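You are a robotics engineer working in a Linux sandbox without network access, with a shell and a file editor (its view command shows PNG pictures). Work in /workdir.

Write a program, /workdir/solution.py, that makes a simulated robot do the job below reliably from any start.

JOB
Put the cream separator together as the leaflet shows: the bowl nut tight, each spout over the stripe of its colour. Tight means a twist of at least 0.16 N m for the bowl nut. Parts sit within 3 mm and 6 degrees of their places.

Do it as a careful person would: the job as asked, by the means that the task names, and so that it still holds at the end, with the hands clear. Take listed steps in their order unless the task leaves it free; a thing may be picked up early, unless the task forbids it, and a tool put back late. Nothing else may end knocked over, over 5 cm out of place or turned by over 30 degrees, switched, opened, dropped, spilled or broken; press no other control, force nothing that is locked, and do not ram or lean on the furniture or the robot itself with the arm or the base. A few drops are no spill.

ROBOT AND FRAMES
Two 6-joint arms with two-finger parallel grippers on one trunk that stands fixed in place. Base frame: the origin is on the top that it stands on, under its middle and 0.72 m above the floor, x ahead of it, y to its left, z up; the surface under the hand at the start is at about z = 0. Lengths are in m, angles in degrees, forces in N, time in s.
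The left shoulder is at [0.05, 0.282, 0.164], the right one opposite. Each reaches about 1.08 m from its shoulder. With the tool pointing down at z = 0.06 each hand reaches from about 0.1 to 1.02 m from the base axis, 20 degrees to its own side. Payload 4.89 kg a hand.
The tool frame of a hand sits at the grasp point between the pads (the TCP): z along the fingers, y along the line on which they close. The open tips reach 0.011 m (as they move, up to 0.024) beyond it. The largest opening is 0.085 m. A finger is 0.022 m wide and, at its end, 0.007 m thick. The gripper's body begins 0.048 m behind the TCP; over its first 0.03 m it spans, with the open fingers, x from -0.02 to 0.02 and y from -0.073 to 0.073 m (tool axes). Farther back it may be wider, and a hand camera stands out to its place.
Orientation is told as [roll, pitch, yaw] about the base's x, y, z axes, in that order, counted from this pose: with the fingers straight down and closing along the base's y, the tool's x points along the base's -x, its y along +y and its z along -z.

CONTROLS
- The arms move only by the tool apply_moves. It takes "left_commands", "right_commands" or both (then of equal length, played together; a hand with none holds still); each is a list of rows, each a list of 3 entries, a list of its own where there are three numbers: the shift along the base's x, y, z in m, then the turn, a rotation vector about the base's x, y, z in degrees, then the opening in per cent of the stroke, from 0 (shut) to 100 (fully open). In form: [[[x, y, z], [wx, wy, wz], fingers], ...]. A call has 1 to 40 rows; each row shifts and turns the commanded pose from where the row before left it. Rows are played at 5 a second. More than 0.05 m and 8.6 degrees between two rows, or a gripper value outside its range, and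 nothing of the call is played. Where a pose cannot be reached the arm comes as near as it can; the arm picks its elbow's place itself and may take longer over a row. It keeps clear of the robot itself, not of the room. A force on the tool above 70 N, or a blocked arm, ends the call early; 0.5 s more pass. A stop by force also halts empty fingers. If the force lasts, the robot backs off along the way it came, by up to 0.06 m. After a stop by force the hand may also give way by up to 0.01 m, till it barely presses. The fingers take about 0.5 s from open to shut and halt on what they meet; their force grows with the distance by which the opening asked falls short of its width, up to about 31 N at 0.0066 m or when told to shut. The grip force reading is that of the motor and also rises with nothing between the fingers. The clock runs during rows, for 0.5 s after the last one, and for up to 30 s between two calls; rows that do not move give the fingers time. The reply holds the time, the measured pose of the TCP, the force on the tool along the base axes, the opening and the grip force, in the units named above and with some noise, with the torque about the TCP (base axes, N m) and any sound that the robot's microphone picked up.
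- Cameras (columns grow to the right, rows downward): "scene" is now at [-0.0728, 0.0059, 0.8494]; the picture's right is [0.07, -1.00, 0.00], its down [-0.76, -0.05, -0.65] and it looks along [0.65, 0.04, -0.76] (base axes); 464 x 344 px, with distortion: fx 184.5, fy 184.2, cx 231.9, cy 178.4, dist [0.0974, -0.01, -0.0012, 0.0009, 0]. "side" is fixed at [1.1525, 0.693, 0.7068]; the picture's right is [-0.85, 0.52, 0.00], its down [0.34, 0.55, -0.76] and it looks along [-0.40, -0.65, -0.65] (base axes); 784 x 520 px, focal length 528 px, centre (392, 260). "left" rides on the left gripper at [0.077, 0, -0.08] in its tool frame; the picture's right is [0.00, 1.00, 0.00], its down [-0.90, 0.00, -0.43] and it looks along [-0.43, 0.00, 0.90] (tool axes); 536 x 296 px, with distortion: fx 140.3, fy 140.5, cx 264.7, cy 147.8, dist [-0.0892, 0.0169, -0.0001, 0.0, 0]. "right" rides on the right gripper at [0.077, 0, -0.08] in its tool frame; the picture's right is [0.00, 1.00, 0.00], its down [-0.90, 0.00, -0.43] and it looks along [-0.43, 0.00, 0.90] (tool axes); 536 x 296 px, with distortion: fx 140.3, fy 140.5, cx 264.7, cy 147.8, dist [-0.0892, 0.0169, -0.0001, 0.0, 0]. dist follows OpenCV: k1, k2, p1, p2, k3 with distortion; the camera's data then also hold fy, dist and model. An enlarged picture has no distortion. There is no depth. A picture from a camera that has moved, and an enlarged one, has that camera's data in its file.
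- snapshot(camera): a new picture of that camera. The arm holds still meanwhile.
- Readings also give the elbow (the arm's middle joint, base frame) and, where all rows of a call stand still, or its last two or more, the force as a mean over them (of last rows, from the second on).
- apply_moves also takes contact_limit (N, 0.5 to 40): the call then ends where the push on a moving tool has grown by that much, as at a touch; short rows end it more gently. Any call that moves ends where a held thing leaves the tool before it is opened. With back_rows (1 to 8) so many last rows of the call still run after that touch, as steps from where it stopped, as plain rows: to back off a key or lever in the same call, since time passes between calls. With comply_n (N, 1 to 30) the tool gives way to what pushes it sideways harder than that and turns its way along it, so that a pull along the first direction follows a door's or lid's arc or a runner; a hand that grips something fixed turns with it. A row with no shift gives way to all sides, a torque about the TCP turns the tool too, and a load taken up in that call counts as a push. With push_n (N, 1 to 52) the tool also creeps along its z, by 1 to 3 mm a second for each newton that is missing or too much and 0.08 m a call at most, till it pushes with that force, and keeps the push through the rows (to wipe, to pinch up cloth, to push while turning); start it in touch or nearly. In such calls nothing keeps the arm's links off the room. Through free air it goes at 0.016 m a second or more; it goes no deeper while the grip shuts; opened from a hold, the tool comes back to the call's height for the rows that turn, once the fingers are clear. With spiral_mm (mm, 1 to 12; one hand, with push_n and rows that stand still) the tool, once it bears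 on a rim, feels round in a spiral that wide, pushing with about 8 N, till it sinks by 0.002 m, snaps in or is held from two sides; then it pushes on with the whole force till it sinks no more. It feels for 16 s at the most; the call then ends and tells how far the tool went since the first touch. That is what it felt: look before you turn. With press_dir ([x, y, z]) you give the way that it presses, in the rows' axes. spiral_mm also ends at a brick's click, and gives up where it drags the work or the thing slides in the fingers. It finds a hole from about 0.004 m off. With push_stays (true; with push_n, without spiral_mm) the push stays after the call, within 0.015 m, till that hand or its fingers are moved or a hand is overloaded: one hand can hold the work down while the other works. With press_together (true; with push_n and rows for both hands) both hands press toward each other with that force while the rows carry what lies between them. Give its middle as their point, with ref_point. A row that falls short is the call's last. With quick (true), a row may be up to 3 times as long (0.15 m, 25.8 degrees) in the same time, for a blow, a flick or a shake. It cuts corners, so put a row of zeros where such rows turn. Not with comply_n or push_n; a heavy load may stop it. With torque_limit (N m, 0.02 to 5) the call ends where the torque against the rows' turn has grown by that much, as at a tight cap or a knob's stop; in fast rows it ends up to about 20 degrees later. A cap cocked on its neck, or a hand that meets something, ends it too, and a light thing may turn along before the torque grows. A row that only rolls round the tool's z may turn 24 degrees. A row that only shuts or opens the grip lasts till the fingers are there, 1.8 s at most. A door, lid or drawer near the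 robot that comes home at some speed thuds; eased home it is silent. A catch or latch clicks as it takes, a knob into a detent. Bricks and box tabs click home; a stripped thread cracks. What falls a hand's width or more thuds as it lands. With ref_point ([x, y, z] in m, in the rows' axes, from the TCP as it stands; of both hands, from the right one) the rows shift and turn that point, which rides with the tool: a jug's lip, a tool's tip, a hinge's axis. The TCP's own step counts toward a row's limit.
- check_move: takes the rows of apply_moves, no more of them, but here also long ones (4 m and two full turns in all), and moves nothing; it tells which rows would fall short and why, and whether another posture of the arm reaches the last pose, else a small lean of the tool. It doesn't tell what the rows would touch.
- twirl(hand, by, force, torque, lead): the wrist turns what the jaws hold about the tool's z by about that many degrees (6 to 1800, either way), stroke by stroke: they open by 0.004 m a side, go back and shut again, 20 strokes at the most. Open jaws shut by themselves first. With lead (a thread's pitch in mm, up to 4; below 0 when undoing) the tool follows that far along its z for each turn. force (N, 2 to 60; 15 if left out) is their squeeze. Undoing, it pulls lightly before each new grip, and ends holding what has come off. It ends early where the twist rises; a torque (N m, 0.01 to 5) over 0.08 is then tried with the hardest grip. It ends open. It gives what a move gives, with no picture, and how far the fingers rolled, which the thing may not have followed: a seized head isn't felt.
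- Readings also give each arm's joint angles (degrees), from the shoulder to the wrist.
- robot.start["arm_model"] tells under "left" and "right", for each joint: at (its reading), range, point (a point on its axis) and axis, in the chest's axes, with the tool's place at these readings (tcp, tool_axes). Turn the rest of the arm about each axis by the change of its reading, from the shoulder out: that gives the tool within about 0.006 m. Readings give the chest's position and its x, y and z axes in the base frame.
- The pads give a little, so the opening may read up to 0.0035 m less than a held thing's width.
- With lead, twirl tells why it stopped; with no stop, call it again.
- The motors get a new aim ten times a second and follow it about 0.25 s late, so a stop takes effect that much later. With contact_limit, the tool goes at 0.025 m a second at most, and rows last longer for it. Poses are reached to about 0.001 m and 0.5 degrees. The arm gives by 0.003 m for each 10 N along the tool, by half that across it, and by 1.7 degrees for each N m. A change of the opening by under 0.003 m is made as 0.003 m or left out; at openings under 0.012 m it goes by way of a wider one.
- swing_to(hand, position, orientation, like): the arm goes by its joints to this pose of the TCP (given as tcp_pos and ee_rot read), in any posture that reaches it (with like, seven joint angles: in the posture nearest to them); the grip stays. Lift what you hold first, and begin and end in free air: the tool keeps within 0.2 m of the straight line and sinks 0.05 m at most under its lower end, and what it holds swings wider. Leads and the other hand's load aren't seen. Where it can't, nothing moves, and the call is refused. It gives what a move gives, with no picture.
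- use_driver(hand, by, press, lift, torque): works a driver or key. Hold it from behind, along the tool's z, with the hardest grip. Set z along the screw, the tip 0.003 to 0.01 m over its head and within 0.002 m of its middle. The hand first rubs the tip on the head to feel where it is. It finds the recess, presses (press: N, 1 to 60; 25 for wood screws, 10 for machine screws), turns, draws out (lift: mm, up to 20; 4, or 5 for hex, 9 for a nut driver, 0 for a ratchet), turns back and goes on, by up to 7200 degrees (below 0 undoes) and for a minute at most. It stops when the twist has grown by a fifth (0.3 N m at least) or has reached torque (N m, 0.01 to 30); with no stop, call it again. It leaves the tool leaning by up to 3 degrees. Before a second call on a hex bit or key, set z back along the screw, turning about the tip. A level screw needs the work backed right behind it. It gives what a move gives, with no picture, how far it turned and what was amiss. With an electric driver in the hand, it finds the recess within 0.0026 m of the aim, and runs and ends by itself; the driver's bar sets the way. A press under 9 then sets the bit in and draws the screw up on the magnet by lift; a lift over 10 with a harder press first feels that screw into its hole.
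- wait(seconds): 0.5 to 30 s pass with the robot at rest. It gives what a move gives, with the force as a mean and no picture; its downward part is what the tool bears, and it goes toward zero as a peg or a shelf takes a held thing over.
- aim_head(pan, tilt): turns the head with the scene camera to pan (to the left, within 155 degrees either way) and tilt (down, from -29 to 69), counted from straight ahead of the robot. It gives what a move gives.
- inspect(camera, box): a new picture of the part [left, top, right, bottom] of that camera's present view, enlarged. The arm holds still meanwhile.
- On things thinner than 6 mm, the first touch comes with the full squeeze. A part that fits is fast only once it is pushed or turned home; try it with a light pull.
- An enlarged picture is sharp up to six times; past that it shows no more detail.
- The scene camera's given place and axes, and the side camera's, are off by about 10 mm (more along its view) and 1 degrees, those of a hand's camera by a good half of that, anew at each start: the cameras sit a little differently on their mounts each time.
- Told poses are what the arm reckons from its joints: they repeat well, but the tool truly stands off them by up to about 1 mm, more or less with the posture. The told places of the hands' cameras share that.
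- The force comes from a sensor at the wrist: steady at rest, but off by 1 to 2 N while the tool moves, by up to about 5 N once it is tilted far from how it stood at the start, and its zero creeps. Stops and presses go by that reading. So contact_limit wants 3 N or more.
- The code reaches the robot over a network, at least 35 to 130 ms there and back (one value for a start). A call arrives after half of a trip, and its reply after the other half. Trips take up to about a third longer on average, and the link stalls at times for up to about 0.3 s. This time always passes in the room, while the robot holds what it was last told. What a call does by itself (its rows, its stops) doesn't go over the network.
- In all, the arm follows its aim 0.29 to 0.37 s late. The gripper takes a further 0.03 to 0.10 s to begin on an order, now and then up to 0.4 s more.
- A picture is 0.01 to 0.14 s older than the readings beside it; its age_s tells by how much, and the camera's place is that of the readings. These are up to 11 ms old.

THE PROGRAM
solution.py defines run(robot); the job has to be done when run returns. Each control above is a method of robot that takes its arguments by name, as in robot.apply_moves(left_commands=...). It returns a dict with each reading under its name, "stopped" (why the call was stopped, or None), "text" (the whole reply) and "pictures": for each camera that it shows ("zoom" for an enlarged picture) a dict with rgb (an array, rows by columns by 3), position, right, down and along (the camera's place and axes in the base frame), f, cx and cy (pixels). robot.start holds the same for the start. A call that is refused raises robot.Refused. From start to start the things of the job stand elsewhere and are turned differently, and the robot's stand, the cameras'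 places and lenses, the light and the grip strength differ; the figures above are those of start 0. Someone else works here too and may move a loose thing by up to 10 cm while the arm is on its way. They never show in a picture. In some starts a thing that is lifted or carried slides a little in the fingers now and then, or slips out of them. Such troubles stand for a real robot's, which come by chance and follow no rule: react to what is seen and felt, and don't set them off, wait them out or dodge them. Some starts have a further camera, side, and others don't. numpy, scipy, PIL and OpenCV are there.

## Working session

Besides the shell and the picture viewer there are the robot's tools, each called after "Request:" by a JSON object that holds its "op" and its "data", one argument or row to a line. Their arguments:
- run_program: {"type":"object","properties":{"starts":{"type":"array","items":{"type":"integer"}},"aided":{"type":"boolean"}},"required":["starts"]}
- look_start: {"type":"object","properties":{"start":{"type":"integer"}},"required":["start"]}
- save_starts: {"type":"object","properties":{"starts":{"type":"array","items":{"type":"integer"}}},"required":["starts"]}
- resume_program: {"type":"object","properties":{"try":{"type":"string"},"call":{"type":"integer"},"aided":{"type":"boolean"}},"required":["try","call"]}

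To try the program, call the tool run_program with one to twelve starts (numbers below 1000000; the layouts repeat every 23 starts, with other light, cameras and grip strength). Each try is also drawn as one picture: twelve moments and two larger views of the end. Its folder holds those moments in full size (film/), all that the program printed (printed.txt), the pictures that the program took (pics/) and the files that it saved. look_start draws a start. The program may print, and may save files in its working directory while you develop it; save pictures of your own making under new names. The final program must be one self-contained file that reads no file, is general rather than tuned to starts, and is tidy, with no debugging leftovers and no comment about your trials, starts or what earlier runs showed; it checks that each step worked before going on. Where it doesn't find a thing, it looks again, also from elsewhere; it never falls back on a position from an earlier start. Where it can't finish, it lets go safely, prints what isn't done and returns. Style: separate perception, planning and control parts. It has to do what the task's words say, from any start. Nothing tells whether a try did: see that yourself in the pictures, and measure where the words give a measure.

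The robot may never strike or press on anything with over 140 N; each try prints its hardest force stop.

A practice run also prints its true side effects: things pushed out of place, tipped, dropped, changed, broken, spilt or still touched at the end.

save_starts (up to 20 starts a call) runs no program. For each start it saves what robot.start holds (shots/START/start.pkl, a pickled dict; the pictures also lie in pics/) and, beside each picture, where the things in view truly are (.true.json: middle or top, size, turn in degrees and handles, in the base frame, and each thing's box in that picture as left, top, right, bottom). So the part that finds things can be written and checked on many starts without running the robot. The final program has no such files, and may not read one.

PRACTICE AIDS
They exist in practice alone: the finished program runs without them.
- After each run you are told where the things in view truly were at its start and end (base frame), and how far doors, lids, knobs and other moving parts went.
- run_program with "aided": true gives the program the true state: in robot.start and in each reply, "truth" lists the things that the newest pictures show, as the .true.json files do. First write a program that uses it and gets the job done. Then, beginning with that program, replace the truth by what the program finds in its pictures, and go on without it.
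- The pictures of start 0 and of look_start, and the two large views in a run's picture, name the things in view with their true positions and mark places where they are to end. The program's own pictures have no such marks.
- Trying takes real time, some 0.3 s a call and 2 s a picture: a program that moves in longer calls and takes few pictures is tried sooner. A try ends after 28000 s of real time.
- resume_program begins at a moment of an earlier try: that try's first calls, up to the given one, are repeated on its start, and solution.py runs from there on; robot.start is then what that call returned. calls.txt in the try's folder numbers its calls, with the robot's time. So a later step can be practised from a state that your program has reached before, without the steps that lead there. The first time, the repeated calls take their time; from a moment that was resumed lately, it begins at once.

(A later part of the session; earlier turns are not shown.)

Request:
{"op": "run_program", "data": {
  "starts": [108,109,110,111,112,113,114,115,116,117,118,119]
}}

```text
start 108: the program ran to its end; ended at 995 s after 558 calls; force stops 0; side effects: none; picture: runs/037_start108/film.png
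truly, at the start (base frame, m): bowl foot middle [0.718, -0.344, 0.058], turned 90.0 degrees; brass distributor middle [0.902, -0.315, 0.039], turned -13.0 degrees; cone disc middle [0.971, -0.585, 0.03], turned 90.0 degrees; cone disc middle [0.971, -0.495, 0.03], turned 90.0 degrees; rubber ring middle [0.706, -0.585, 0.025], turned 90.0 degrees; cone disc middle [0.971, -0.405, 0.03], turned 90.0 degrees; cone disc middle [0.886, -0.585, 0.03], turned 90.0 degrees; cone disc middle [0.886, -0.495, 0.03], turned 90.0 degrees; bowl hood middle [0.706, -0.471, 0.042], turned 90.0 degrees; cone disc middle [0.886, -0.405, 0.03], turned 90.0 degrees; cone disc middle [0.801, -0.585, 0.03], turned 90.0 degrees; cone disc middle [0.801, -0.495, 0.03], turned 90.0 degrees; milk tank middle [0.714, 0.195, 0.05], turned -91.0 degrees; green top cone middle [0.801, -0.405, 0.036], turned 90.0 degrees; blue milk spout middle [0.81, -0.061, 0.053], turned 0.0 degrees; tap stopper middle [0.644, -0.078, 0.019], turned 169.0 degrees
truly, at the end (base frame, m): bowl foot middle [0.771, -0.211, 0.134], turned -8.0 degrees; brass distributor middle [0.772, -0.211, 0.135], turned -112.0 degrees; cone disc middle [0.771, -0.211, 0.138], turned -8.0 degrees; cone disc middle [0.772, -0.211, 0.129], turned -8.0 degrees; rubber ring middle [0.772, -0.211, 0.104], turned 15.0 degrees; cone disc middle [0.772, -0.211, 0.119], turned -8.0 degrees; cone disc middle [0.772, -0.211, 0.135], turned -8.0 degrees; cone disc middle [0.771, -0.211, 0.125], turned -8.0 degrees; bowl hood middle [0.772, -0.212, 0.139], turned 86.0 degrees; cone disc middle [0.771, -0.212, 0.116], turned -8.0 degrees; cone disc middle [0.771, -0.211, 0.132], turned -7.0 degrees; cone disc middle [0.772, -0.211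, 0.122], turned -8.0 degrees; milk tank middle [0.77, -0.211, 0.266], turned -92.0 degrees; green top cone middle [0.771, -0.212, 0.147], turned -8.0 degrees; blue milk spout middle [0.77, -0.245, 0.123], turned -90.0 degrees; tap stopper middle [0.77, -0.21, 0.278], turned 104.0 degrees
The separator is together.

start 109: the program ran to its end; ended at 2256 s after 891 calls; force stops 0; side effects: none; picture: runs/037_start109/film.png
truly, at the start (base frame, m): bowl foot middle [0.655, -0.303, 0.058], turned 59.0 degrees; brass distributor middle [0.84, -0.249, 0.039], turned -152.0 degrees; cone disc middle [0.921, -0.536, 0.03], turned 90.0 degrees; cone disc middle [0.921, -0.446, 0.03], turned 90.0 degrees; rubber ring middle [0.656, -0.536, 0.025], turned 90.0 degrees; cone disc middle [0.921, -0.356, 0.03], turned 90.0 degrees; cone disc middle [0.836, -0.536, 0.03], turned 90.0 degrees; cone disc middle [0.836, -0.446, 0.03], turned 90.0 degrees; bowl hood middle [0.656, -0.421, 0.042], turned 90.0 degrees; cone disc middle [0.836, -0.356, 0.03], turned 90.0 degrees; cone disc middle [0.751, -0.536, 0.03], turned 90.0 degrees; cone disc middle [0.751, -0.446, 0.03], turned 90.0 degrees; milk tank middle [0.665, 0.246, 0.05], turned -16.0 degrees; green top cone middle [0.751, -0.356, 0.036], turned 90.0 degrees; blue milk spout middle [0.76, -0.011, 0.053], turned 0.0 degrees; tap stopper middle [0.575, 0.097, 0.015], turned -138.0 degrees
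truly, at the end (base frame, m): bowl foot middle [0.72, -0.16, 0.134], turned 56.0 degrees; brass distributor middle [0.72, -0.16, 0.135], turned -155.0 degrees; cone disc middle [0.72, -0.16, 0.138], turned 91.0 degrees; cone disc middle [0.72, -0.16, 0.129], turned 88.0 degrees; rubber ring middle [0.721, -0.16, 0.104], turned 100.0 degrees; cone disc middle [0.72, -0.159, 0.119], turned 87.0 degrees; cone disc middle [0.72, -0.16, 0.135], turned 103.0 degrees; cone disc middle [0.72, -0.16, 0.125], turned 88.0 degrees; bowl hood middle [0.72, -0.161, 0.139], turned 90.0 degrees; cone disc middle [0.72, -0.16, 0.116], turned 87.0 degrees; cone disc middle [0.72, -0.16, 0.132], turned 103.0 degrees; cone disc middle [0.721, -0.16, 0.122], turned 87.0 degrees; milk tank middle [0.721, -0.161, 0.266], turned -16.0 degrees; green top cone middle [0.72, -0.16, 0.147], turned 88.0 degrees; blue milk spout middle [0.722, -0.195, 0.123], turned -89.0 degrees; tap stopper middle [0.723, -0.156, 0.27], turned -153.0 degrees
fitting the blue spout: the stopper slipped out of the fingers
fitting the float chamber: the float chamber slipped out of the fingers
fitting the stopper: it has slid too far in the fingers
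fitting the stopper: it does not sit right
fitting the stopper: it is not in sight
fitting the stopper: it is not in sight
fitting the stopper: it is not in sight
fitting the stopper: it is not in sight
fitting the stopper: it is not in sight
Giving up: fitting the stopper failed again and again
Not done: the stopper is not fitted.

start 110: the program ran to its end; ended at 917 s after 512 calls; force stops 0; side effects: none; picture: runs/037_start110/film.png
truly, at the start (base frame, m): bowl foot middle [0.701, -0.361, 0.058], turned 90.0 degrees; brass distributor middle [0.894, -0.326, 0.039], turned -166.0 degrees; cone disc middle [0.971, -0.586, 0.03], turned 90.0 degrees; cone disc middle [0.971, -0.496, 0.03], turned 90.0 degrees; rubber ring middle [0.706, -0.586, 0.025], turned 90.0 degrees; cone disc middle [0.971, -0.406, 0.03], turned 90.0 degrees; cone disc middle [0.886, -0.586, 0.03], turned 90.0 degrees; cone disc middle [0.886, -0.496, 0.03], turned 90.0 degrees; bowl hood middle [0.716, -0.459, 0.042], turned 173.0 degrees; cone disc middle [0.886, -0.406, 0.03], turned 90.0 degrees; cone disc middle [0.801, -0.586, 0.03], turned 90.0 degrees; cone disc middle [0.801, -0.496, 0.03], turned 90.0 degrees; milk tank middle [0.724, 0.129, 0.05], turned -19.0 degrees; green top cone middle [0.801, -0.406, 0.036], turned 90.0 degrees; blue milk spout middle [0.81, -0.061, 0.053], turned 0.0 degrees; tap stopper middle [0.687, -0.067, 0.019], turned 60.0 degrees
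truly, at the end (base frame, m): bowl foot middle [0.771, -0.21, 0.134], turned 88.0 degrees; brass distributor middle [0.771, -0.21, 0.135], turned -167.0 degrees; cone disc middle [0.771, -0.21, 0.138], turned 88.0 degrees; cone disc middle [0.772, -0.211, 0.129], turned 88.0 degrees; rubber ring middle [0.771, -0.209, 0.104], turned 91.0 degrees; cone disc middle [0.772, -0.21, 0.119], turned 88.0 degrees; cone disc middle [0.772, -0.21, 0.135], turned 88.0 degrees; cone disc middle [0.772, -0.21, 0.125], turned 87.0 degrees; bowl hood middle [0.772, -0.209, 0.139], turned 172.0 degrees; cone disc middle [0.772, -0.21, 0.116], turned 88.0 degrees; cone disc middle [0.772, -0.21, 0.132], turned 88.0 degrees; cone disc middle [0.772, -0.21, 0.122], turned 88.0 degrees; milk tank middle [0.771, -0.211, 0.266], turned -20.0 degrees; green top cone middle [0.771, -0.21, 0.147], turned 88.0 degrees; blue milk spout middle [0.773, -0.245, 0.123], turned -89.0 degrees; tap stopper middle [0.771, -0.21, 0.278], turned 79.0 degrees
fitting the blue spout: it stands otherwise than it seemed to
The separator is together.

start 111: the program ran to its end; ended at 1053 s after 525 calls; force stops 0; side effects: none; picture: runs/037_start111/film.png
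truly, at the start (base frame, m): bowl foot middle [0.701, -0.361, 0.058], turned 90.0 degrees; brass distributor middle [0.952, -0.317, 0.039], turned 178.0 degrees; cone disc middle [0.971, -0.585, 0.03], turned 90.0 degrees; cone disc middle [0.971, -0.495, 0.03], turned 90.0 degrees; rubber ring middle [0.706, -0.586, 0.025], turned 90.0 degrees; cone disc middle [0.971, -0.405, 0.03], turned 90.0 degrees; cone disc middle [0.886, -0.585, 0.03], turned 90.0 degrees; cone disc middle [0.886, -0.495, 0.03], turned 90.0 degrees; bowl hood middle [0.706, -0.487, 0.042], turned -42.0 degrees; cone disc middle [0.886, -0.405, 0.03], turned 90.0 degrees; cone disc middle [0.801, -0.585, 0.03], turned 90.0 degrees; cone disc middle [0.801, -0.495, 0.03], turned 90.0 degrees; milk tank middle [0.709, 0.183, 0.05], turned 171.0 degrees; green top cone middle [0.801, -0.406, 0.036], turned 90.0 degrees; blue milk spout middle [0.81, -0.061, 0.053], turned 0.0 degrees; tap stopper middle [0.65, -0.071, 0.018], turned 124.0 degrees
truly, at the end (base frame, m): bowl foot middle [0.772, -0.211, 0.134], turned 89.0 degrees; brass distributor middle [0.772, -0.211, 0.135], turned 177.0 degrees; cone disc middle [0.772, -0.211, 0.138], turned 89.0 degrees; cone disc middle [0.772, -0.211, 0.129], turned 89.0 degrees; rubber ring middle [0.772, -0.211, 0.104], turned 91.0 degrees; cone disc middle [0.772, -0.211, 0.119], turned 89.0 degrees; cone disc middle [0.773, -0.211, 0.135], turned 85.0 degrees; cone disc middle [0.772, -0.211, 0.125], turned 88.0 degrees; bowl hood middle [0.772, -0.211, 0.139], turned -43.0 degrees; cone disc middle [0.772, -0.211, 0.116], turned 89.0 degrees; cone disc middle [0.773, -0.211, 0.132], turned 89.0 degrees; cone disc middle [0.772, -0.211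, 0.122], turned 88.0 degrees; milk tank middle [0.771, -0.21, 0.266], turned 170.0 degrees; green top cone middle [0.773, -0.211, 0.147], turned 89.0 degrees; blue milk spout middle [0.772, -0.245, 0.123], turned -90.0 degrees; tap stopper middle [0.771, -0.211, 0.278], turned 177.0 degrees
fitting the bowl nut: the blue spout has been moved
The separator is together.

start 112: the program ran to its end; ended at 1100 s after 576 calls; force stops 0; side effects: none; picture: runs/037_start112/film.png
truly, at the start (base frame, m): bowl foot middle [0.651, -0.211, 0.058], turned 90.0 degrees; brass distributor middle [0.899, -0.147, 0.039], turned -158.0 degrees; cone disc middle [0.921, -0.435, 0.03], turned 90.0 degrees; cone disc middle [0.921, -0.345, 0.03], turned 90.0 degrees; rubber ring middle [0.656, -0.435, 0.025], turned 90.0 degrees; cone disc middle [0.921, -0.255, 0.03], turned 90.0 degrees; cone disc middle [0.836, -0.435, 0.03], turned 90.0 degrees; cone disc middle [0.836, -0.345, 0.03], turned 90.0 degrees; bowl hood middle [0.656, -0.321, 0.042], turned 90.0 degrees; cone disc middle [0.836, -0.255, 0.03], turned 90.0 degrees; cone disc middle [0.751, -0.435, 0.03], turned 90.0 degrees; cone disc middle [0.751, -0.345, 0.03], turned 90.0 degrees; milk tank middle [0.679, 0.366, 0.05], turned -17.0 degrees; green top cone middle [0.751, -0.255, 0.036], turned 90.0 degrees; blue milk spout middle [0.76, 0.089, 0.053], turned 0.0 degrees; tap stopper middle [0.582, -0.008, 0.016], turned -89.0 degrees
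truly, at the end (base frame, m): bowl foot middle [0.721, -0.061, 0.134], turned 88.0 degrees; brass distributor middle [0.721, -0.061, 0.135], turned -154.0 degrees; cone disc middle [0.72, -0.06, 0.138], turned 87.0 degrees; cone disc middle [0.721, -0.06, 0.129], turned 88.0 degrees; rubber ring middle [0.721, -0.061, 0.104], turned 116.0 degrees; cone disc middle [0.72, -0.06, 0.119], turned 88.0 degrees; cone disc middle [0.721, -0.061, 0.135], turned 88.0 degrees; cone disc middle [0.721, -0.061, 0.125], turned 88.0 degrees; bowl hood middle [0.721, -0.061, 0.139], turned 90.0 degrees; cone disc middle [0.72, -0.06, 0.116], turned 87.0 degrees; cone disc middle [0.72, -0.061, 0.132], turned 87.0 degrees; cone disc middle [0.72, -0.061, 0.122], turned 88.0 degrees; milk tank middle [0.721, -0.06, 0.266], turned -43.0 degrees; green top cone middle [0.721, -0.06, 0.147], turned 79.0 degrees; blue milk spout middle [0.722, -0.094, 0.123], turned -89.0 degrees; tap stopper middle [0.721, -0.06, 0.278], turned 33.0 degrees
fitting the yellow spout: the yellow spout slipped out of the fingers
The separator is together.

start 113: the program ran to its end; ended at 955 s after 540 calls; force stops 0; side effects: none; picture: runs/037_start113/film.png
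truly, at the start (base frame, m): bowl foot middle [0.701, -0.361, 0.058], turned 90.0 degrees; brass distributor middle [0.788, -0.329, 0.039], turned -154.0 degrees; cone disc middle [0.971, -0.585, 0.03], turned 90.0 degrees; cone disc middle [0.971, -0.495, 0.03], turned 90.0 degrees; rubber ring middle [0.706, -0.586, 0.025], turned 90.0 degrees; cone disc middle [0.971, -0.405, 0.03], turned 90.0 degrees; cone disc middle [0.886, -0.585, 0.03], turned 90.0 degrees; cone disc middle [0.886, -0.495, 0.03], turned 90.0 degrees; bowl hood middle [0.706, -0.471, 0.042], turned 90.0 degrees; cone disc middle [0.886, -0.405, 0.03], turned 90.0 degrees; cone disc middle [0.801, -0.585, 0.03], turned 90.0 degrees; cone disc middle [0.801, -0.495, 0.03], turned 90.0 degrees; milk tank middle [0.73, 0.19, 0.05], turned 112.0 degrees; green top cone middle [0.801, -0.406, 0.036], turned 90.0 degrees; blue milk spout middle [0.81, -0.061, 0.053], turned 0.0 degrees; tap stopper middle [0.614, -0.079, 0.042], turned -34.0 degrees
truly, at the end (base frame, m): bowl foot middle [0.771, -0.211, 0.134], turned 87.0 degrees; brass distributor middle [0.771, -0.211, 0.135], turned -156.0 degrees; cone disc middle [0.771, -0.212, 0.138], turned 88.0 degrees; cone disc middle [0.771, -0.212, 0.129], turned 88.0 degrees; rubber ring middle [0.771, -0.212, 0.104], turned 92.0 degrees; cone disc middle [0.771, -0.212, 0.119], turned 88.0 degrees; cone disc middle [0.771, -0.211, 0.135], turned 88.0 degrees; cone disc middle [0.771, -0.211, 0.125], turned 87.0 degrees; bowl hood middle [0.771, -0.211, 0.139], turned 90.0 degrees; cone disc middle [0.77, -0.211, 0.116], turned 88.0 degrees; cone disc middle [0.771, -0.211, 0.132], turned 87.0 degrees; cone disc middle [0.77, -0.211,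 0.122], turned 88.0 degrees; milk tank middle [0.771, -0.211, 0.266], turned 108.0 degrees; green top cone middle [0.771, -0.211, 0.147], turned 88.0 degrees; blue milk spout middle [0.775, -0.245, 0.123], turned -83.0 degrees; tap stopper middle [0.771, -0.211, 0.278], turned -34.0 degrees
The separator is together.

start 114: the program ran to its end; ended at 1195 s after 600 calls; force stops 0; side effects: none; picture: runs/037_start114/film.png
truly, at the start (base frame, m): bowl foot middle [0.706, -0.338, 0.058], turned 1.0 degrees; brass distributor middle [0.935, -0.305, 0.039], turned -104.0 degrees; cone disc middle [0.971, -0.585, 0.03], turned 90.0 degrees; cone disc middle [0.971, -0.495, 0.03], turned 90.0 degrees; rubber ring middle [0.706, -0.585, 0.025], turned 90.0 degrees; cone disc middle [0.971, -0.405, 0.03], turned 90.0 degrees; cone disc middle [0.886, -0.585, 0.03], turned 90.0 degrees; cone disc middle [0.886, -0.495, 0.03], turned 90.0 degrees; bowl hood middle [0.706, -0.471, 0.042], turned 90.0 degrees; cone disc middle [0.886, -0.405, 0.03], turned 90.0 degrees; cone disc middle [0.801, -0.585, 0.03], turned 90.0 degrees; cone disc middle [0.801, -0.495, 0.03], turned 90.0 degrees; milk tank middle [0.721, 0.205, 0.05], turned -165.0 degrees; green top cone middle [0.801, -0.405, 0.036], turned 90.0 degrees; blue milk spout middle [0.752, -0.031, 0.053], turned -109.0 degrees; tap stopper middle [0.665, -0.236, 0.022], turned -63.0 degrees
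truly, at the end (base frame, m): bowl foot middle [0.771, -0.211, 0.134], turned -3.0 degrees; brass distributor middle [0.771, -0.211, 0.135], turned -109.0 degrees; cone disc middle [0.771, -0.21, 0.138], turned 86.0 degrees; cone disc middle [0.771, -0.211, 0.129], turned 98.0 degrees; rubber ring middle [0.772, -0.211, 0.104], turned 91.0 degrees; cone disc middle [0.77, -0.211, 0.119], turned 86.0 degrees; cone disc middle [0.771, -0.211, 0.135], turned 86.0 degrees; cone disc middle [0.771, -0.211, 0.125], turned 86.0 degrees; bowl hood middle [0.772, -0.211, 0.139], turned 87.0 degrees; cone disc middle [0.77, -0.211, 0.116], turned 85.0 degrees; cone disc middle [0.771, -0.211, 0.132], turned 86.0 degrees; cone disc middle [0.771, -0.211, 0.122], turned 86.0 degrees; milk tank middle [0.771, -0.212, 0.266], turned -170.0 degrees; green top cone middle [0.771, -0.21, 0.147], turned 86.0 degrees; blue milk spout middle [0.771, -0.245, 0.123], turned -90.0 degrees; tap stopper middle [0.772, -0.212, 0.278], turned 123.0 degrees
fitting the blue spout: the yellow spout slipped out of the fingers
fitting the stopper: the stopper is not where it was
fitting the stopper: the stopper is not where it was
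The separator is together.

start 115: the program ran to its end; ended at 1092 s after 561 calls; force stops 0; side effects: none; picture: runs/037_start115/film.png
truly, at the start (base frame, m): bowl foot middle [0.664, -0.132, 0.058], turned -93.0 degrees; brass distributor middle [0.822, -0.125, 0.039], turned -15.0 degrees; cone disc middle [0.921, -0.386, 0.03], turned 90.0 degrees; cone disc middle [0.921, -0.296, 0.03], turned 90.0 degrees; rubber ring middle [0.656, -0.386, 0.025], turned 90.0 degrees; cone disc middle [0.921, -0.206, 0.03], turned 90.0 degrees; cone disc middle [0.836, -0.386, 0.03], turned 90.0 degrees; cone disc middle [0.836, -0.296, 0.03], turned 90.0 degrees; bowl hood middle [0.656, -0.271, 0.042], turned 90.0 degrees; cone disc middle [0.836, -0.206, 0.03], turned 90.0 degrees; cone disc middle [0.751, -0.386, 0.03], turned 90.0 degrees; cone disc middle [0.751, -0.296, 0.03], turned 90.0 degrees; milk tank middle [0.681, 0.34, 0.05], turned 68.0 degrees; green top cone middle [0.751, -0.206, 0.036], turned 90.0 degrees; blue milk spout middle [0.76, 0.139, 0.053], turned 0.0 degrees; tap stopper middle [0.571, 0.088, 0.015], turned 72.0 degrees
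truly, at the end (base frame, m): bowl foot middle [0.72, -0.011, 0.134], turned -98.0 degrees; brass distributor middle [0.72, -0.01, 0.135], turned -18.0 degrees; cone disc middle [0.72, -0.01, 0.138], turned 84.0 degrees; cone disc middle [0.719, -0.01, 0.129], turned 85.0 degrees; rubber ring middle [0.72, -0.011, 0.104], turned 101.0 degrees; cone disc middle [0.719, -0.01, 0.119], turned 86.0 degrees; cone disc middle [0.719, -0.01, 0.135], turned 85.0 degrees; cone disc middle [0.719, -0.01, 0.125], turned 85.0 degrees; bowl hood middle [0.72, -0.01, 0.139], turned 89.0 degrees; cone disc middle [0.719, -0.011, 0.116], turned 86.0 degrees; cone disc middle [0.719, -0.01, 0.132], turned 83.0 degrees; cone disc middle [0.719, -0.011, 0.122], turned 85.0 degrees; milk tank middle [0.719, -0.011, 0.266], turned 68.0 degrees; green top cone middle [0.72, -0.01, 0.147], turned 84.0 degrees; blue milk spout middle [0.72, -0.044, 0.123], turned -90.0 degrees; tap stopper middle [0.72, -0.011, 0.278], turned 24.0 degrees
fitting the blue spout: the stopper is not where it was
fitting the blue spout: the stopper is not where it was
fitting the float chamber: the float chamber is not where it was
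The separator is together.

start 116: the program ran to its end; ended at 1103 s after 562 calls; force stops 0; side effects: none; picture: runs/037_start116/film.png
truly, at the start (base frame, m): bowl foot middle [0.701, -0.36, 0.058], turned 90.0 degrees; brass distributor middle [0.963, -0.299, 0.039], turned 48.0 degrees; cone disc middle [0.971, -0.585, 0.03], turned 90.0 degrees; cone disc middle [0.971, -0.495, 0.03], turned 90.0 degrees; rubber ring middle [0.706, -0.585, 0.025], turned 90.0 degrees; cone disc middle [0.971, -0.405, 0.03], turned 90.0 degrees; cone disc middle [0.886, -0.585, 0.03], turned 90.0 degrees; cone disc middle [0.886, -0.495, 0.03], turned 90.0 degrees; bowl hood middle [0.721, -0.478, 0.042], turned -87.0 degrees; cone disc middle [0.886, -0.405, 0.03], turned 90.0 degrees; cone disc middle [0.801, -0.585, 0.03], turned 90.0 degrees; cone disc middle [0.801, -0.495, 0.03], turned 90.0 degrees; milk tank middle [0.701, 0.205, 0.05], turned -116.0 degrees; green top cone middle [0.801, -0.405, 0.036], turned 90.0 degrees; blue milk spout middle [0.81, -0.061, 0.053], turned 0.0 degrees; tap stopper middle [0.616, -0.017, 0.014], turned 149.0 degrees
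truly, at the end (base frame, m): bowl foot middle [0.771, -0.21, 0.134], turned 89.0 degrees; brass distributor middle [0.772, -0.21, 0.135], turned 44.0 degrees; cone disc middle [0.771, -0.21, 0.138], turned 88.0 degrees; cone disc middle [0.771, -0.21, 0.129], turned 88.0 degrees; rubber ring middle [0.772, -0.21, 0.104], turned 88.0 degrees; cone disc middle [0.772, -0.21, 0.119], turned 88.0 degrees; cone disc middle [0.771, -0.21, 0.135], turned 87.0 degrees; cone disc middle [0.772, -0.211, 0.125], turned 89.0 degrees; bowl hood middle [0.772, -0.21, 0.139], turned -88.0 degrees; cone disc middle [0.772, -0.21, 0.116], turned 88.0 degrees; cone disc middle [0.772, -0.21, 0.132], turned 87.0 degrees; cone disc middle [0.772, -0.21, 0.122], turned 88.0 degrees; milk tank middle [0.771, -0.21, 0.266], turned -117.0 degrees; green top cone middle [0.772, -0.21, 0.147], turned 81.0 degrees; blue milk spout middle [0.772, -0.244, 0.123], turned -90.0 degrees; tap stopper middle [0.771, -0.21, 0.278], turned -173.0 degrees
fitting the bowl foot: the bowl foot is not where it was
fitting the blue spout: the yellow spout slipped out of the fingers
The separator is together.

start 117: the program ran to its end; ended at 883 s after 490 calls; force stops 0; side effects: none; picture: runs/037_start117/film.png
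truly, at the start (base frame, m): bowl foot middle [0.651, -0.261, 0.058], turned 90.0 degrees; brass distributor middle [0.906, -0.226, 0.039], turned 90.0 degrees; cone disc middle [0.921, -0.486, 0.03], turned 90.0 degrees; cone disc middle [0.921, -0.396, 0.03], turned 90.0 degrees; rubber ring middle [0.656, -0.486, 0.025], turned 90.0 degrees; cone disc middle [0.921, -0.306, 0.03], turned 90.0 degrees; cone disc middle [0.836, -0.486, 0.03], turned 90.0 degrees; cone disc middle [0.836, -0.396, 0.03], turned 90.0 degrees; bowl hood middle [0.656, -0.371, 0.042], turned 90.0 degrees; cone disc middle [0.836, -0.306, 0.03], turned 90.0 degrees; cone disc middle [0.751, -0.486, 0.03], turned 90.0 degrees; cone disc middle [0.751, -0.396, 0.03], turned 90.0 degrees; milk tank middle [0.721, 0.234, 0.05], turned 90.0 degrees; green top cone middle [0.751, -0.306, 0.036], turned 90.0 degrees; blue milk spout middle [0.761, 0.039, 0.053], turned 0.0 degrees; tap stopper middle [0.589, 0.157, 0.017], turned 112.0 degrees
truly, at the end (base frame, m): bowl foot middle [0.721, -0.111, 0.134], turned 86.0 degrees; brass distributor middle [0.721, -0.111, 0.135], turned 87.0 degrees; cone disc middle [0.722, -0.111, 0.138], turned 116.0 degrees; cone disc middle [0.721, -0.111, 0.129], turned 86.0 degrees; rubber ring middle [0.721, -0.111, 0.104], turned 113.0 degrees; cone disc middle [0.721, -0.112, 0.119], turned 88.0 degrees; cone disc middle [0.721, -0.111, 0.135], turned 101.0 degrees; cone disc middle [0.721, -0.111, 0.125], turned 87.0 degrees; bowl hood middle [0.722, -0.111, 0.139], turned 88.0 degrees; cone disc middle [0.721, -0.112, 0.116], turned 87.0 degrees; cone disc middle [0.721, -0.111, 0.132], turned 101.0 degrees; cone disc middle [0.721, -0.111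, 0.122], turned 87.0 degrees; milk tank middle [0.721, -0.111, 0.266], turned 91.0 degrees; green top cone middle [0.722, -0.111, 0.147], turned 87.0 degrees; blue milk spout middle [0.722, -0.145, 0.123], turned -89.0 degrees; tap stopper middle [0.722, -0.111, 0.278], turned 116.0 degrees
The separator is together.

start 118: the program ran to its end; ended at 1002 s after 344 calls; force stops 0; side effects: none; picture: runs/037_start118/film.png
truly, at the start (base frame, m): bowl foot middle [0.651, -0.211, 0.058], turned 90.0 degrees; brass distributor middle [0.854, -0.177, 0.039], turned -105.0 degrees; cone disc middle [0.921, -0.435, 0.03], turned 90.0 degrees; cone disc middle [0.921, -0.345, 0.03], turned 90.0 degrees; rubber ring middle [0.656, -0.435, 0.025], turned 90.0 degrees; cone disc middle [0.921, -0.255, 0.03], turned 90.0 degrees; cone disc middle [0.836, -0.435, 0.03], turned 90.0 degrees; cone disc middle [0.836, -0.345, 0.03], turned 90.0 degrees; bowl hood middle [0.658, -0.303, 0.042], turned 103.0 degrees; cone disc middle [0.836, -0.255, 0.03], turned 90.0 degrees; cone disc middle [0.751, -0.435, 0.03], turned 90.0 degrees; cone disc middle [0.751, -0.345, 0.03], turned 90.0 degrees; milk tank middle [0.689, 0.373, 0.05], turned -84.0 degrees; green top cone middle [0.751, -0.255, 0.036], turned 90.0 degrees; blue milk spout middle [0.76, 0.089, 0.053], turned 0.0 degrees; tap stopper middle [0.597, 0.204, 0.018], turned 50.0 degrees
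truly, at the end (base frame, m): bowl foot middle [0.721, -0.061, 0.134], turned 90.0 degrees; brass distributor middle [0.721, -0.06, 0.135], turned -106.0 degrees; cone disc middle [0.921, -0.436, 0.03], turned 90.0 degrees; cone disc middle [0.921, -0.346, 0.03], turned 90.0 degrees; rubber ring middle [0.721, -0.06, 0.105], turned 119.0 degrees; cone disc middle [0.921, -0.256, 0.03], turned 90.0 degrees; cone disc middle [0.836, -0.436, 0.03], turned 90.0 degrees; cone disc middle [0.836, -0.346, 0.03], turned 90.0 degrees; bowl hood middle [0.658, -0.303, 0.042], turned 103.0 degrees; cone disc middle [0.836, -0.256, 0.03], turned 90.0 degrees; cone disc middle [0.751, -0.436, 0.03], turned 90.0 degrees; cone disc middle [0.751, -0.346, 0.03], turned 90.0 degrees; milk tank middle [0.689, 0.373, 0.05], turned -84.0 degrees; green top cone middle [0.751, -0.256, 0.036], turned 90.0 degrees; blue milk spout middle [0.76, 0.089, 0.053], turned 0.0 degrees; tap stopper middle [0.597, 0.204, 0.018], turned 50.0 degrees
fitting the cone disc: the bowl hood has been moved
fitting the cone disc: the bowl hood has been moved
fitting the cone disc: the bowl hood has been moved
fitting the cone disc: the bowl hood has been moved
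fitting the cone disc: the bowl hood has been moved
fitting the cone disc: the bowl hood has been moved
fitting the cone disc: the bowl hood has been moved
fitting the cone disc: the bowl hood has been moved
fitting the cone disc: the bowl hood has been moved
fitting the cone disc: the bowl hood has been moved
fitting the cone disc: the bowl hood has been moved
fitting the cone disc: the bowl hood has been moved
fitting the cone disc: the bowl hood has been moved
fitting the cone disc: the bowl hood has been moved
fitting the cone disc: the bowl hood has been moved
Giving up: fitting the cone disc failed again and again
Not done: the cone disc is not fitted; the green top cone is not fitted; the bowl hood is not fitted; the bowl nut is not fitted; the blue spout is not fitted; the yellow spout is not fitted; the float chamber is not fitted; the float is not fitted; the milk tank is not fitted; the stopper is not fitted; the nut is not tight.

start 119: the program ran to its end; ended at 964 s after 497 calls; force stops 0; side effects: none; picture: runs/037_start119/film.png
truly, at the start (base frame, m): bowl foot middle [0.651, -0.26, 0.058], turned 90.0 degrees; brass distributor middle [0.844, -0.141, 0.039], turned 164.0 degrees; cone disc middle [0.921, -0.485, 0.03], turned 90.0 degrees; cone disc middle [0.921, -0.395, 0.03], turned 90.0 degrees; rubber ring middle [0.656, -0.485, 0.025], turned 90.0 degrees; cone disc middle [0.921, -0.305, 0.03], turned 90.0 degrees; cone disc middle [0.836, -0.485, 0.03], turned 90.0 degrees; cone disc middle [0.836, -0.395, 0.03], turned 90.0 degrees; bowl hood middle [0.656, -0.37, 0.042], turned 90.0 degrees; cone disc middle [0.836, -0.305, 0.03], turned 90.0 degrees; cone disc middle [0.751, -0.485, 0.03], turned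 90.0 degrees; cone disc middle [0.751, -0.395, 0.03], turned 90.0 degrees; milk tank middle [0.708, 0.309, 0.05], turned 95.0 degrees; green top cone middle [0.751, -0.305, 0.036], turned 90.0 degrees; blue milk spout middle [0.761, 0.039, 0.053], turned 0.0 degrees; tap stopper middle [0.604, 0.035, 0.019], turned -129.0 degrees
truly, at the end (base frame, m): bowl foot middle [0.721, -0.11, 0.134], turned 86.0 degrees; brass distributor middle [0.721, -0.11, 0.135], turned 160.0 degrees; cone disc middle [0.721, -0.11, 0.138], turned 86.0 degrees; cone disc middle [0.721, -0.11, 0.129], turned 86.0 degrees; rubber ring middle [0.72, -0.11, 0.104], turned 90.0 degrees; cone disc middle [0.721, -0.11, 0.119], turned 86.0 degrees; cone disc middle [0.721, -0.11, 0.135], turned 85.0 degrees; cone disc middle [0.721, -0.11, 0.125], turned 86.0 degrees; bowl hood middle [0.721, -0.111, 0.139], turned 89.0 degrees; cone disc middle [0.72, -0.11, 0.116], turned 86.0 degrees; cone disc middle [0.721, -0.11, 0.132], turned 85.0 degrees; cone disc middle [0.721, -0.11, 0.122], turned 86.0 degrees; milk tank middle [0.721, -0.111, 0.266], turned 35.0 degrees; green top cone middle [0.721, -0.11, 0.147], turned 86.0 degrees; blue milk spout middle [0.721, -0.144, 0.123], turned -89.0 degrees; tap stopper middle [0.721, -0.111, 0.278], turned 119.0 degrees
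The separator is together.
```

```bash
cd /workdir; ls runs/037_start118/pics | sed -n '60,80p' | tr '\n' ' '; echo; ls runs/037_start113/pics/*.png | tail -42 | xargs -n1 basename | tr '\n' ' '; echo; sed -n '112,135p' runs/037_start118/calls.txt | cut -c1-130; cat m.py; grep -n "def apart" -A4 src/10_geometry.py; grep -n "class View" -A28 src/30_vision.py
```

```text
066_zoom.png 071_zoom.json 071_zoom.png 072_zoom.json 072_zoom.png 075_zoom.json 075_zoom.png 081_zoom.json 081_zoom.png 083_zoom.json 083_zoom.png 084_zoom.json 084_zoom.png 089_zoom.json 089_zoom.png 094_zoom.json 094_zoom.png 095_zoom.json 095_zoom.png 098_zoom.json 098_zoom.png 
461_zoom.png 462_zoom.png 464_zoom.png 470_zoom.png 472_zoom.png 473_zoom.png 478_zoom.png 481_zoom.png 485_zoom.png 487_zoom.png 488_zoom.png 491_zoom.png 496_zoom.png 498_zoom.png 503_zoom.png 506_zoom.png 509_zoom.png 510_zoom.png 512_zoom.png 518_zoom.png 520_zoom.png 525_zoom.png 529_zoom.png 530_zoom.png 532_zoom.png 537_zoom.png 539_zoom.png 540_zoom.png 546_zoom.png 549_zoom.png 551_zoom.png 552_zoom.png 554_zoom.png 559_zoom.png 561_zoom.png 566_zoom.png 570_zoom.png 571_zoom.png 573_zoom.png 579_zoom.png 581_zoom.png 586_zoom.png 
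112 229.6 s inspect
113 238.3 s apply_moves
114 240.5 s apply_moves
115 240.6 s inspect
116 240.7 s inspect
117 240.9 s inspect
118 242.2 s apply_moves
119 244.1 s apply_moves
120 244.2 s inspect
121 248.4 s apply_moves
122 248.5 s inspect
123 255.5 s apply_moves
124 255.6 s inspect
125 272.8 s apply_moves
126 272.8 s inspect
127 276.9 s apply_moves
128 276.9 s inspect
129 293.1 s apply_moves
130 296.7 s apply_moves
131 296.7 s inspect
132 296.9 s inspect
133 297.1 s inspect
134 298.3 s apply_moves
135 300.3 s apply_moves
import sys,cv2,numpy as np
# m.py out cols scale files...
out,cols,sc=sys.argv[1],int(sys.argv[2]),float(sys.argv[3])
ims=[]
for f in sys.argv[4:]:
    im=cv2.imread(f)
    if im is None: print('missing',f); continue
    im=cv2.resize(im,None,fx=sc,fy=sc,interpolation=cv2.INTER_CUBIC if sc>1 else cv2.INTER_AREA)
    cv2.putText(im,'/'.join(f.split('/')[-3:]).replace('/pics',''),(4,14),0,0.45,(0,255,255),1); ims.append(im)
H=max(i.shape[0] for i in ims);W=max(i.shape[1] for i in ims)
rows=(len(ims)+cols-1)//cols
o=np.zeros((rows*H,cols*W,3),np.uint8)
for k,i in enumerate(ims):
    r,c=divmod(k,cols);o[r*H:r*H+i.shape[0],c*W:c*W+i.shape[1]]=i
cv2.imwrite(out,o)
92:    def apart(self, other):
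93-        """How far two poses differ: their distance, and that of a turn on a lever of 50 mm."""
94-        return np.linalg.norm(self.p - other.p) + 0.05 * Rotation.from_matrix(self.R.T @ other.R).magnitude()
95-
96-    @property
15:class View:
16-    """An undistorted picture with its camera, and the hand that carries the camera."""
17-
18-    def __init__(self, picture, mount=None, tool=None, width=0.085):
19-        self.rgb = np.asarray(picture["rgb"])[..., :3].astype(np.float32)
20-        axes = np.column_stack([picture["right"], picture["down"], picture["along"]])
21-        self.told = Pose(picture["position"], Rotation.from_matrix(axes).as_matrix())
22-        self.f, self.centre = picture["f"], np.array([picture["cx"], picture["cy"]]) - 0.5
23-        self.size = np.array(self.rgb.shape[1::-1])
24-        self.tool, self.width = tool, width
25-        self._slopes, self._fields = None, {}
26-        self.mount(mount or Pose())
27-
28-    def mount(self, mount):
29-        """Takes the camera to sit that far off its told place."""
30-        self.camera, self._mask = self.told * mount, None
31-
32-    def project(self, points):
33-        q = self.camera.into(points)
34-        return q[..., :2] / np.maximum(q[..., 2:], 1e-3) * self.f + self.centre
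35-
36-    def pixel_size(self, point):
37-        return max(self.camera.into(point)[2], 0.02) / self.f
38-
39-    def frames(self, points, margin):
40-        """Whether the points lie in the picture, by a margin in pixels."""
41-        uv = self.project(points)
42-        return ((uv >= margin) & (uv < self.size - margin)).all(-1) & (self.camera.into(points)[..., 2] > 0.02)
43-
```

View /workdir/runs/037_start113/film.png

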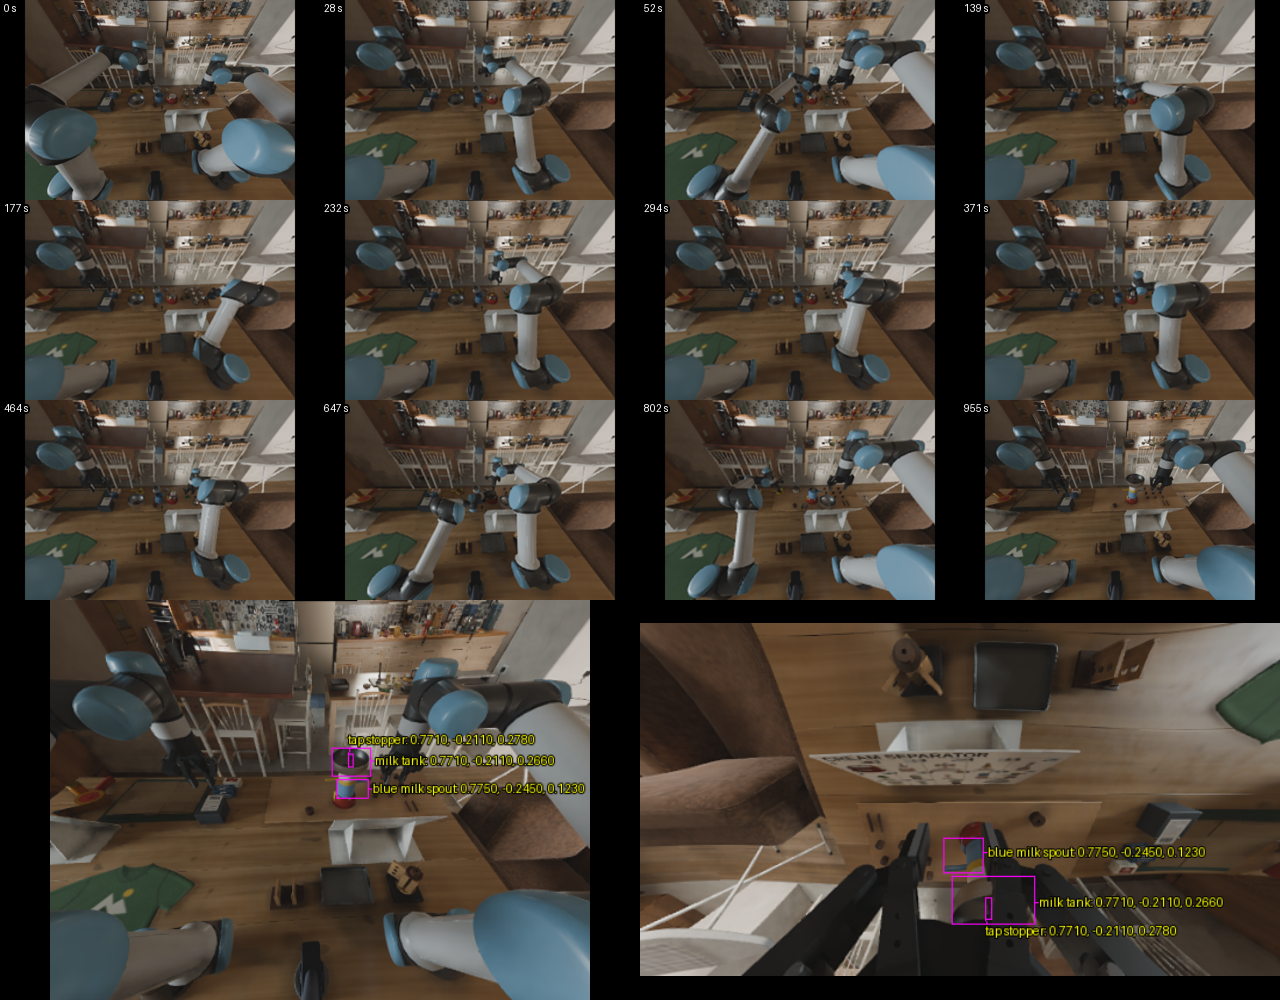

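```bash
cd /workdir; python3 m.py tmp/b.png 5 0.6 $(ls runs/037_start113/pics/*.png | tail -52 | head -25); python3 m.py tmp/c.png 3 0.8 $(ls runs/037_start118/pics/*.png | tail -8 | head -6); cat runs/037_start113/pics/461_zoom.json; grep -h "take_seat MILK\|find_held MILK\|stripes" runs/034_start21/dev.txt runs/034_start44/dev.txt runs/034_start82/dev.txt | cut -c1-170
```

```text
{"position": [0.7054, -0.0887, 0.3138], "right": [-0.8711, 0.4911, 0.0003], "down": [0.4731, 0.839, 0.269], "along": [0.1319, 0.2344, -0.9631], "f": 521.4, "cx": 424.1, "cy": 149.8, "age_s": 0.041}  53  126.2 take_stock stripes [np.int64(270), np.int64(90)] missing [] furniture (-515.1,-169.6,-10.0) (-208.6,-97.9,-11.0) stopper (613.7,-78.4,41.5)0 [62.1s]
 402  758.0   L152 find_held MILK_SPOUT s0.65 n735 d(-0.7,1.3,1.1) a0.6 tilt0.6 yaw-89.6 | true(-0.2,-1.0,0.2) tilt 0 yaw -90.0
 404  762.3   L153 find_held MILK_SPOUT s0.70 n659 d(0.0,0.2,-0.2) a0.3 tilt0.6 yaw-89.9 | true(0.1,-1.1,0.5) tilt 0 yaw -90.0
 410  768.9   L155 take_seat MILK_SPOUT s0.73 n588 d(0.2,0.2,-0.6) a0.5 tilt0.5 yaw-90.1 | true(-0.3,-0.7,0.8) tilt 0 yaw -90.0
  53  126.6 take_stock stripes [np.int64(270), np.int64(91)] missing [] furniture (-514.2,-169.1,-10.0) (-208.7,-97.0,-11.0) stopper (614.1,-78.7,41.5)0 [60.8s]
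 426  813.9   L166 find_held MILK_SPOUT s0.68 n746 d(-0.5,0.8,1.0) a0.5 tilt0.5 yaw-90.3 | true(-0.9,-0.2,0.5) tilt 1 yaw -91.0
 428  818.1   L167 find_held MILK_SPOUT s0.71 n676 d(-0.4,0.2,-0.7) a0.2 tilt0.3 yaw-90.2 | true(-0.5,0.1,0.7) tilt 1 yaw -91.0
 434  824.5   L169 take_seat MILK_SPOUT s0.75 n601 d(-0.2,1.2,-0.7) a0.6 tilt0.6 yaw-90.4 | true(-0.6,-0.2,1.0) tilt 0 yaw -91.0
 437  830.3   L170 take_seat MILK_SPOUT s0.57 n1223 d(-0.7,1.0,-0.5) a0.4 tilt0.4 yaw-90.6 | true(-0.2,-0.2,0.6) tilt 0 yaw -91.0
  53  122.2 take_stock stripes [np.int64(270), np.int64(90)] missing [] furniture (-515.5,-169.8,-10.0) (-181.1,-238.2,-11.0) stopper (537.1,30.4,41.5)0 [58.9s]
 404  742.2   L155 find_held MILK_SPOUT s0.68 n576 d(0.0,0.7,1.0) a0.7 tilt0.6 yaw-89.5 | true(0.8,0.1,-0.2) tilt 0 yaw -88.0
 406  746.2   L156 find_held MILK_SPOUT s0.73 n485 d(-0.6,0.5,-0.4) a0.6 tilt0.8 yaw-89.6 | true(0.5,0.4,0.3) tilt 1 yaw -88.0
 412  753.0   L158 take_seat MILK_SPOUT s0.79 n441 d(-0.7,-0.2,-1.0) a0.5 tilt0.5 yaw-90.0 | true(0.7,0.6,0.9) tilt 0 yaw -89.0
```

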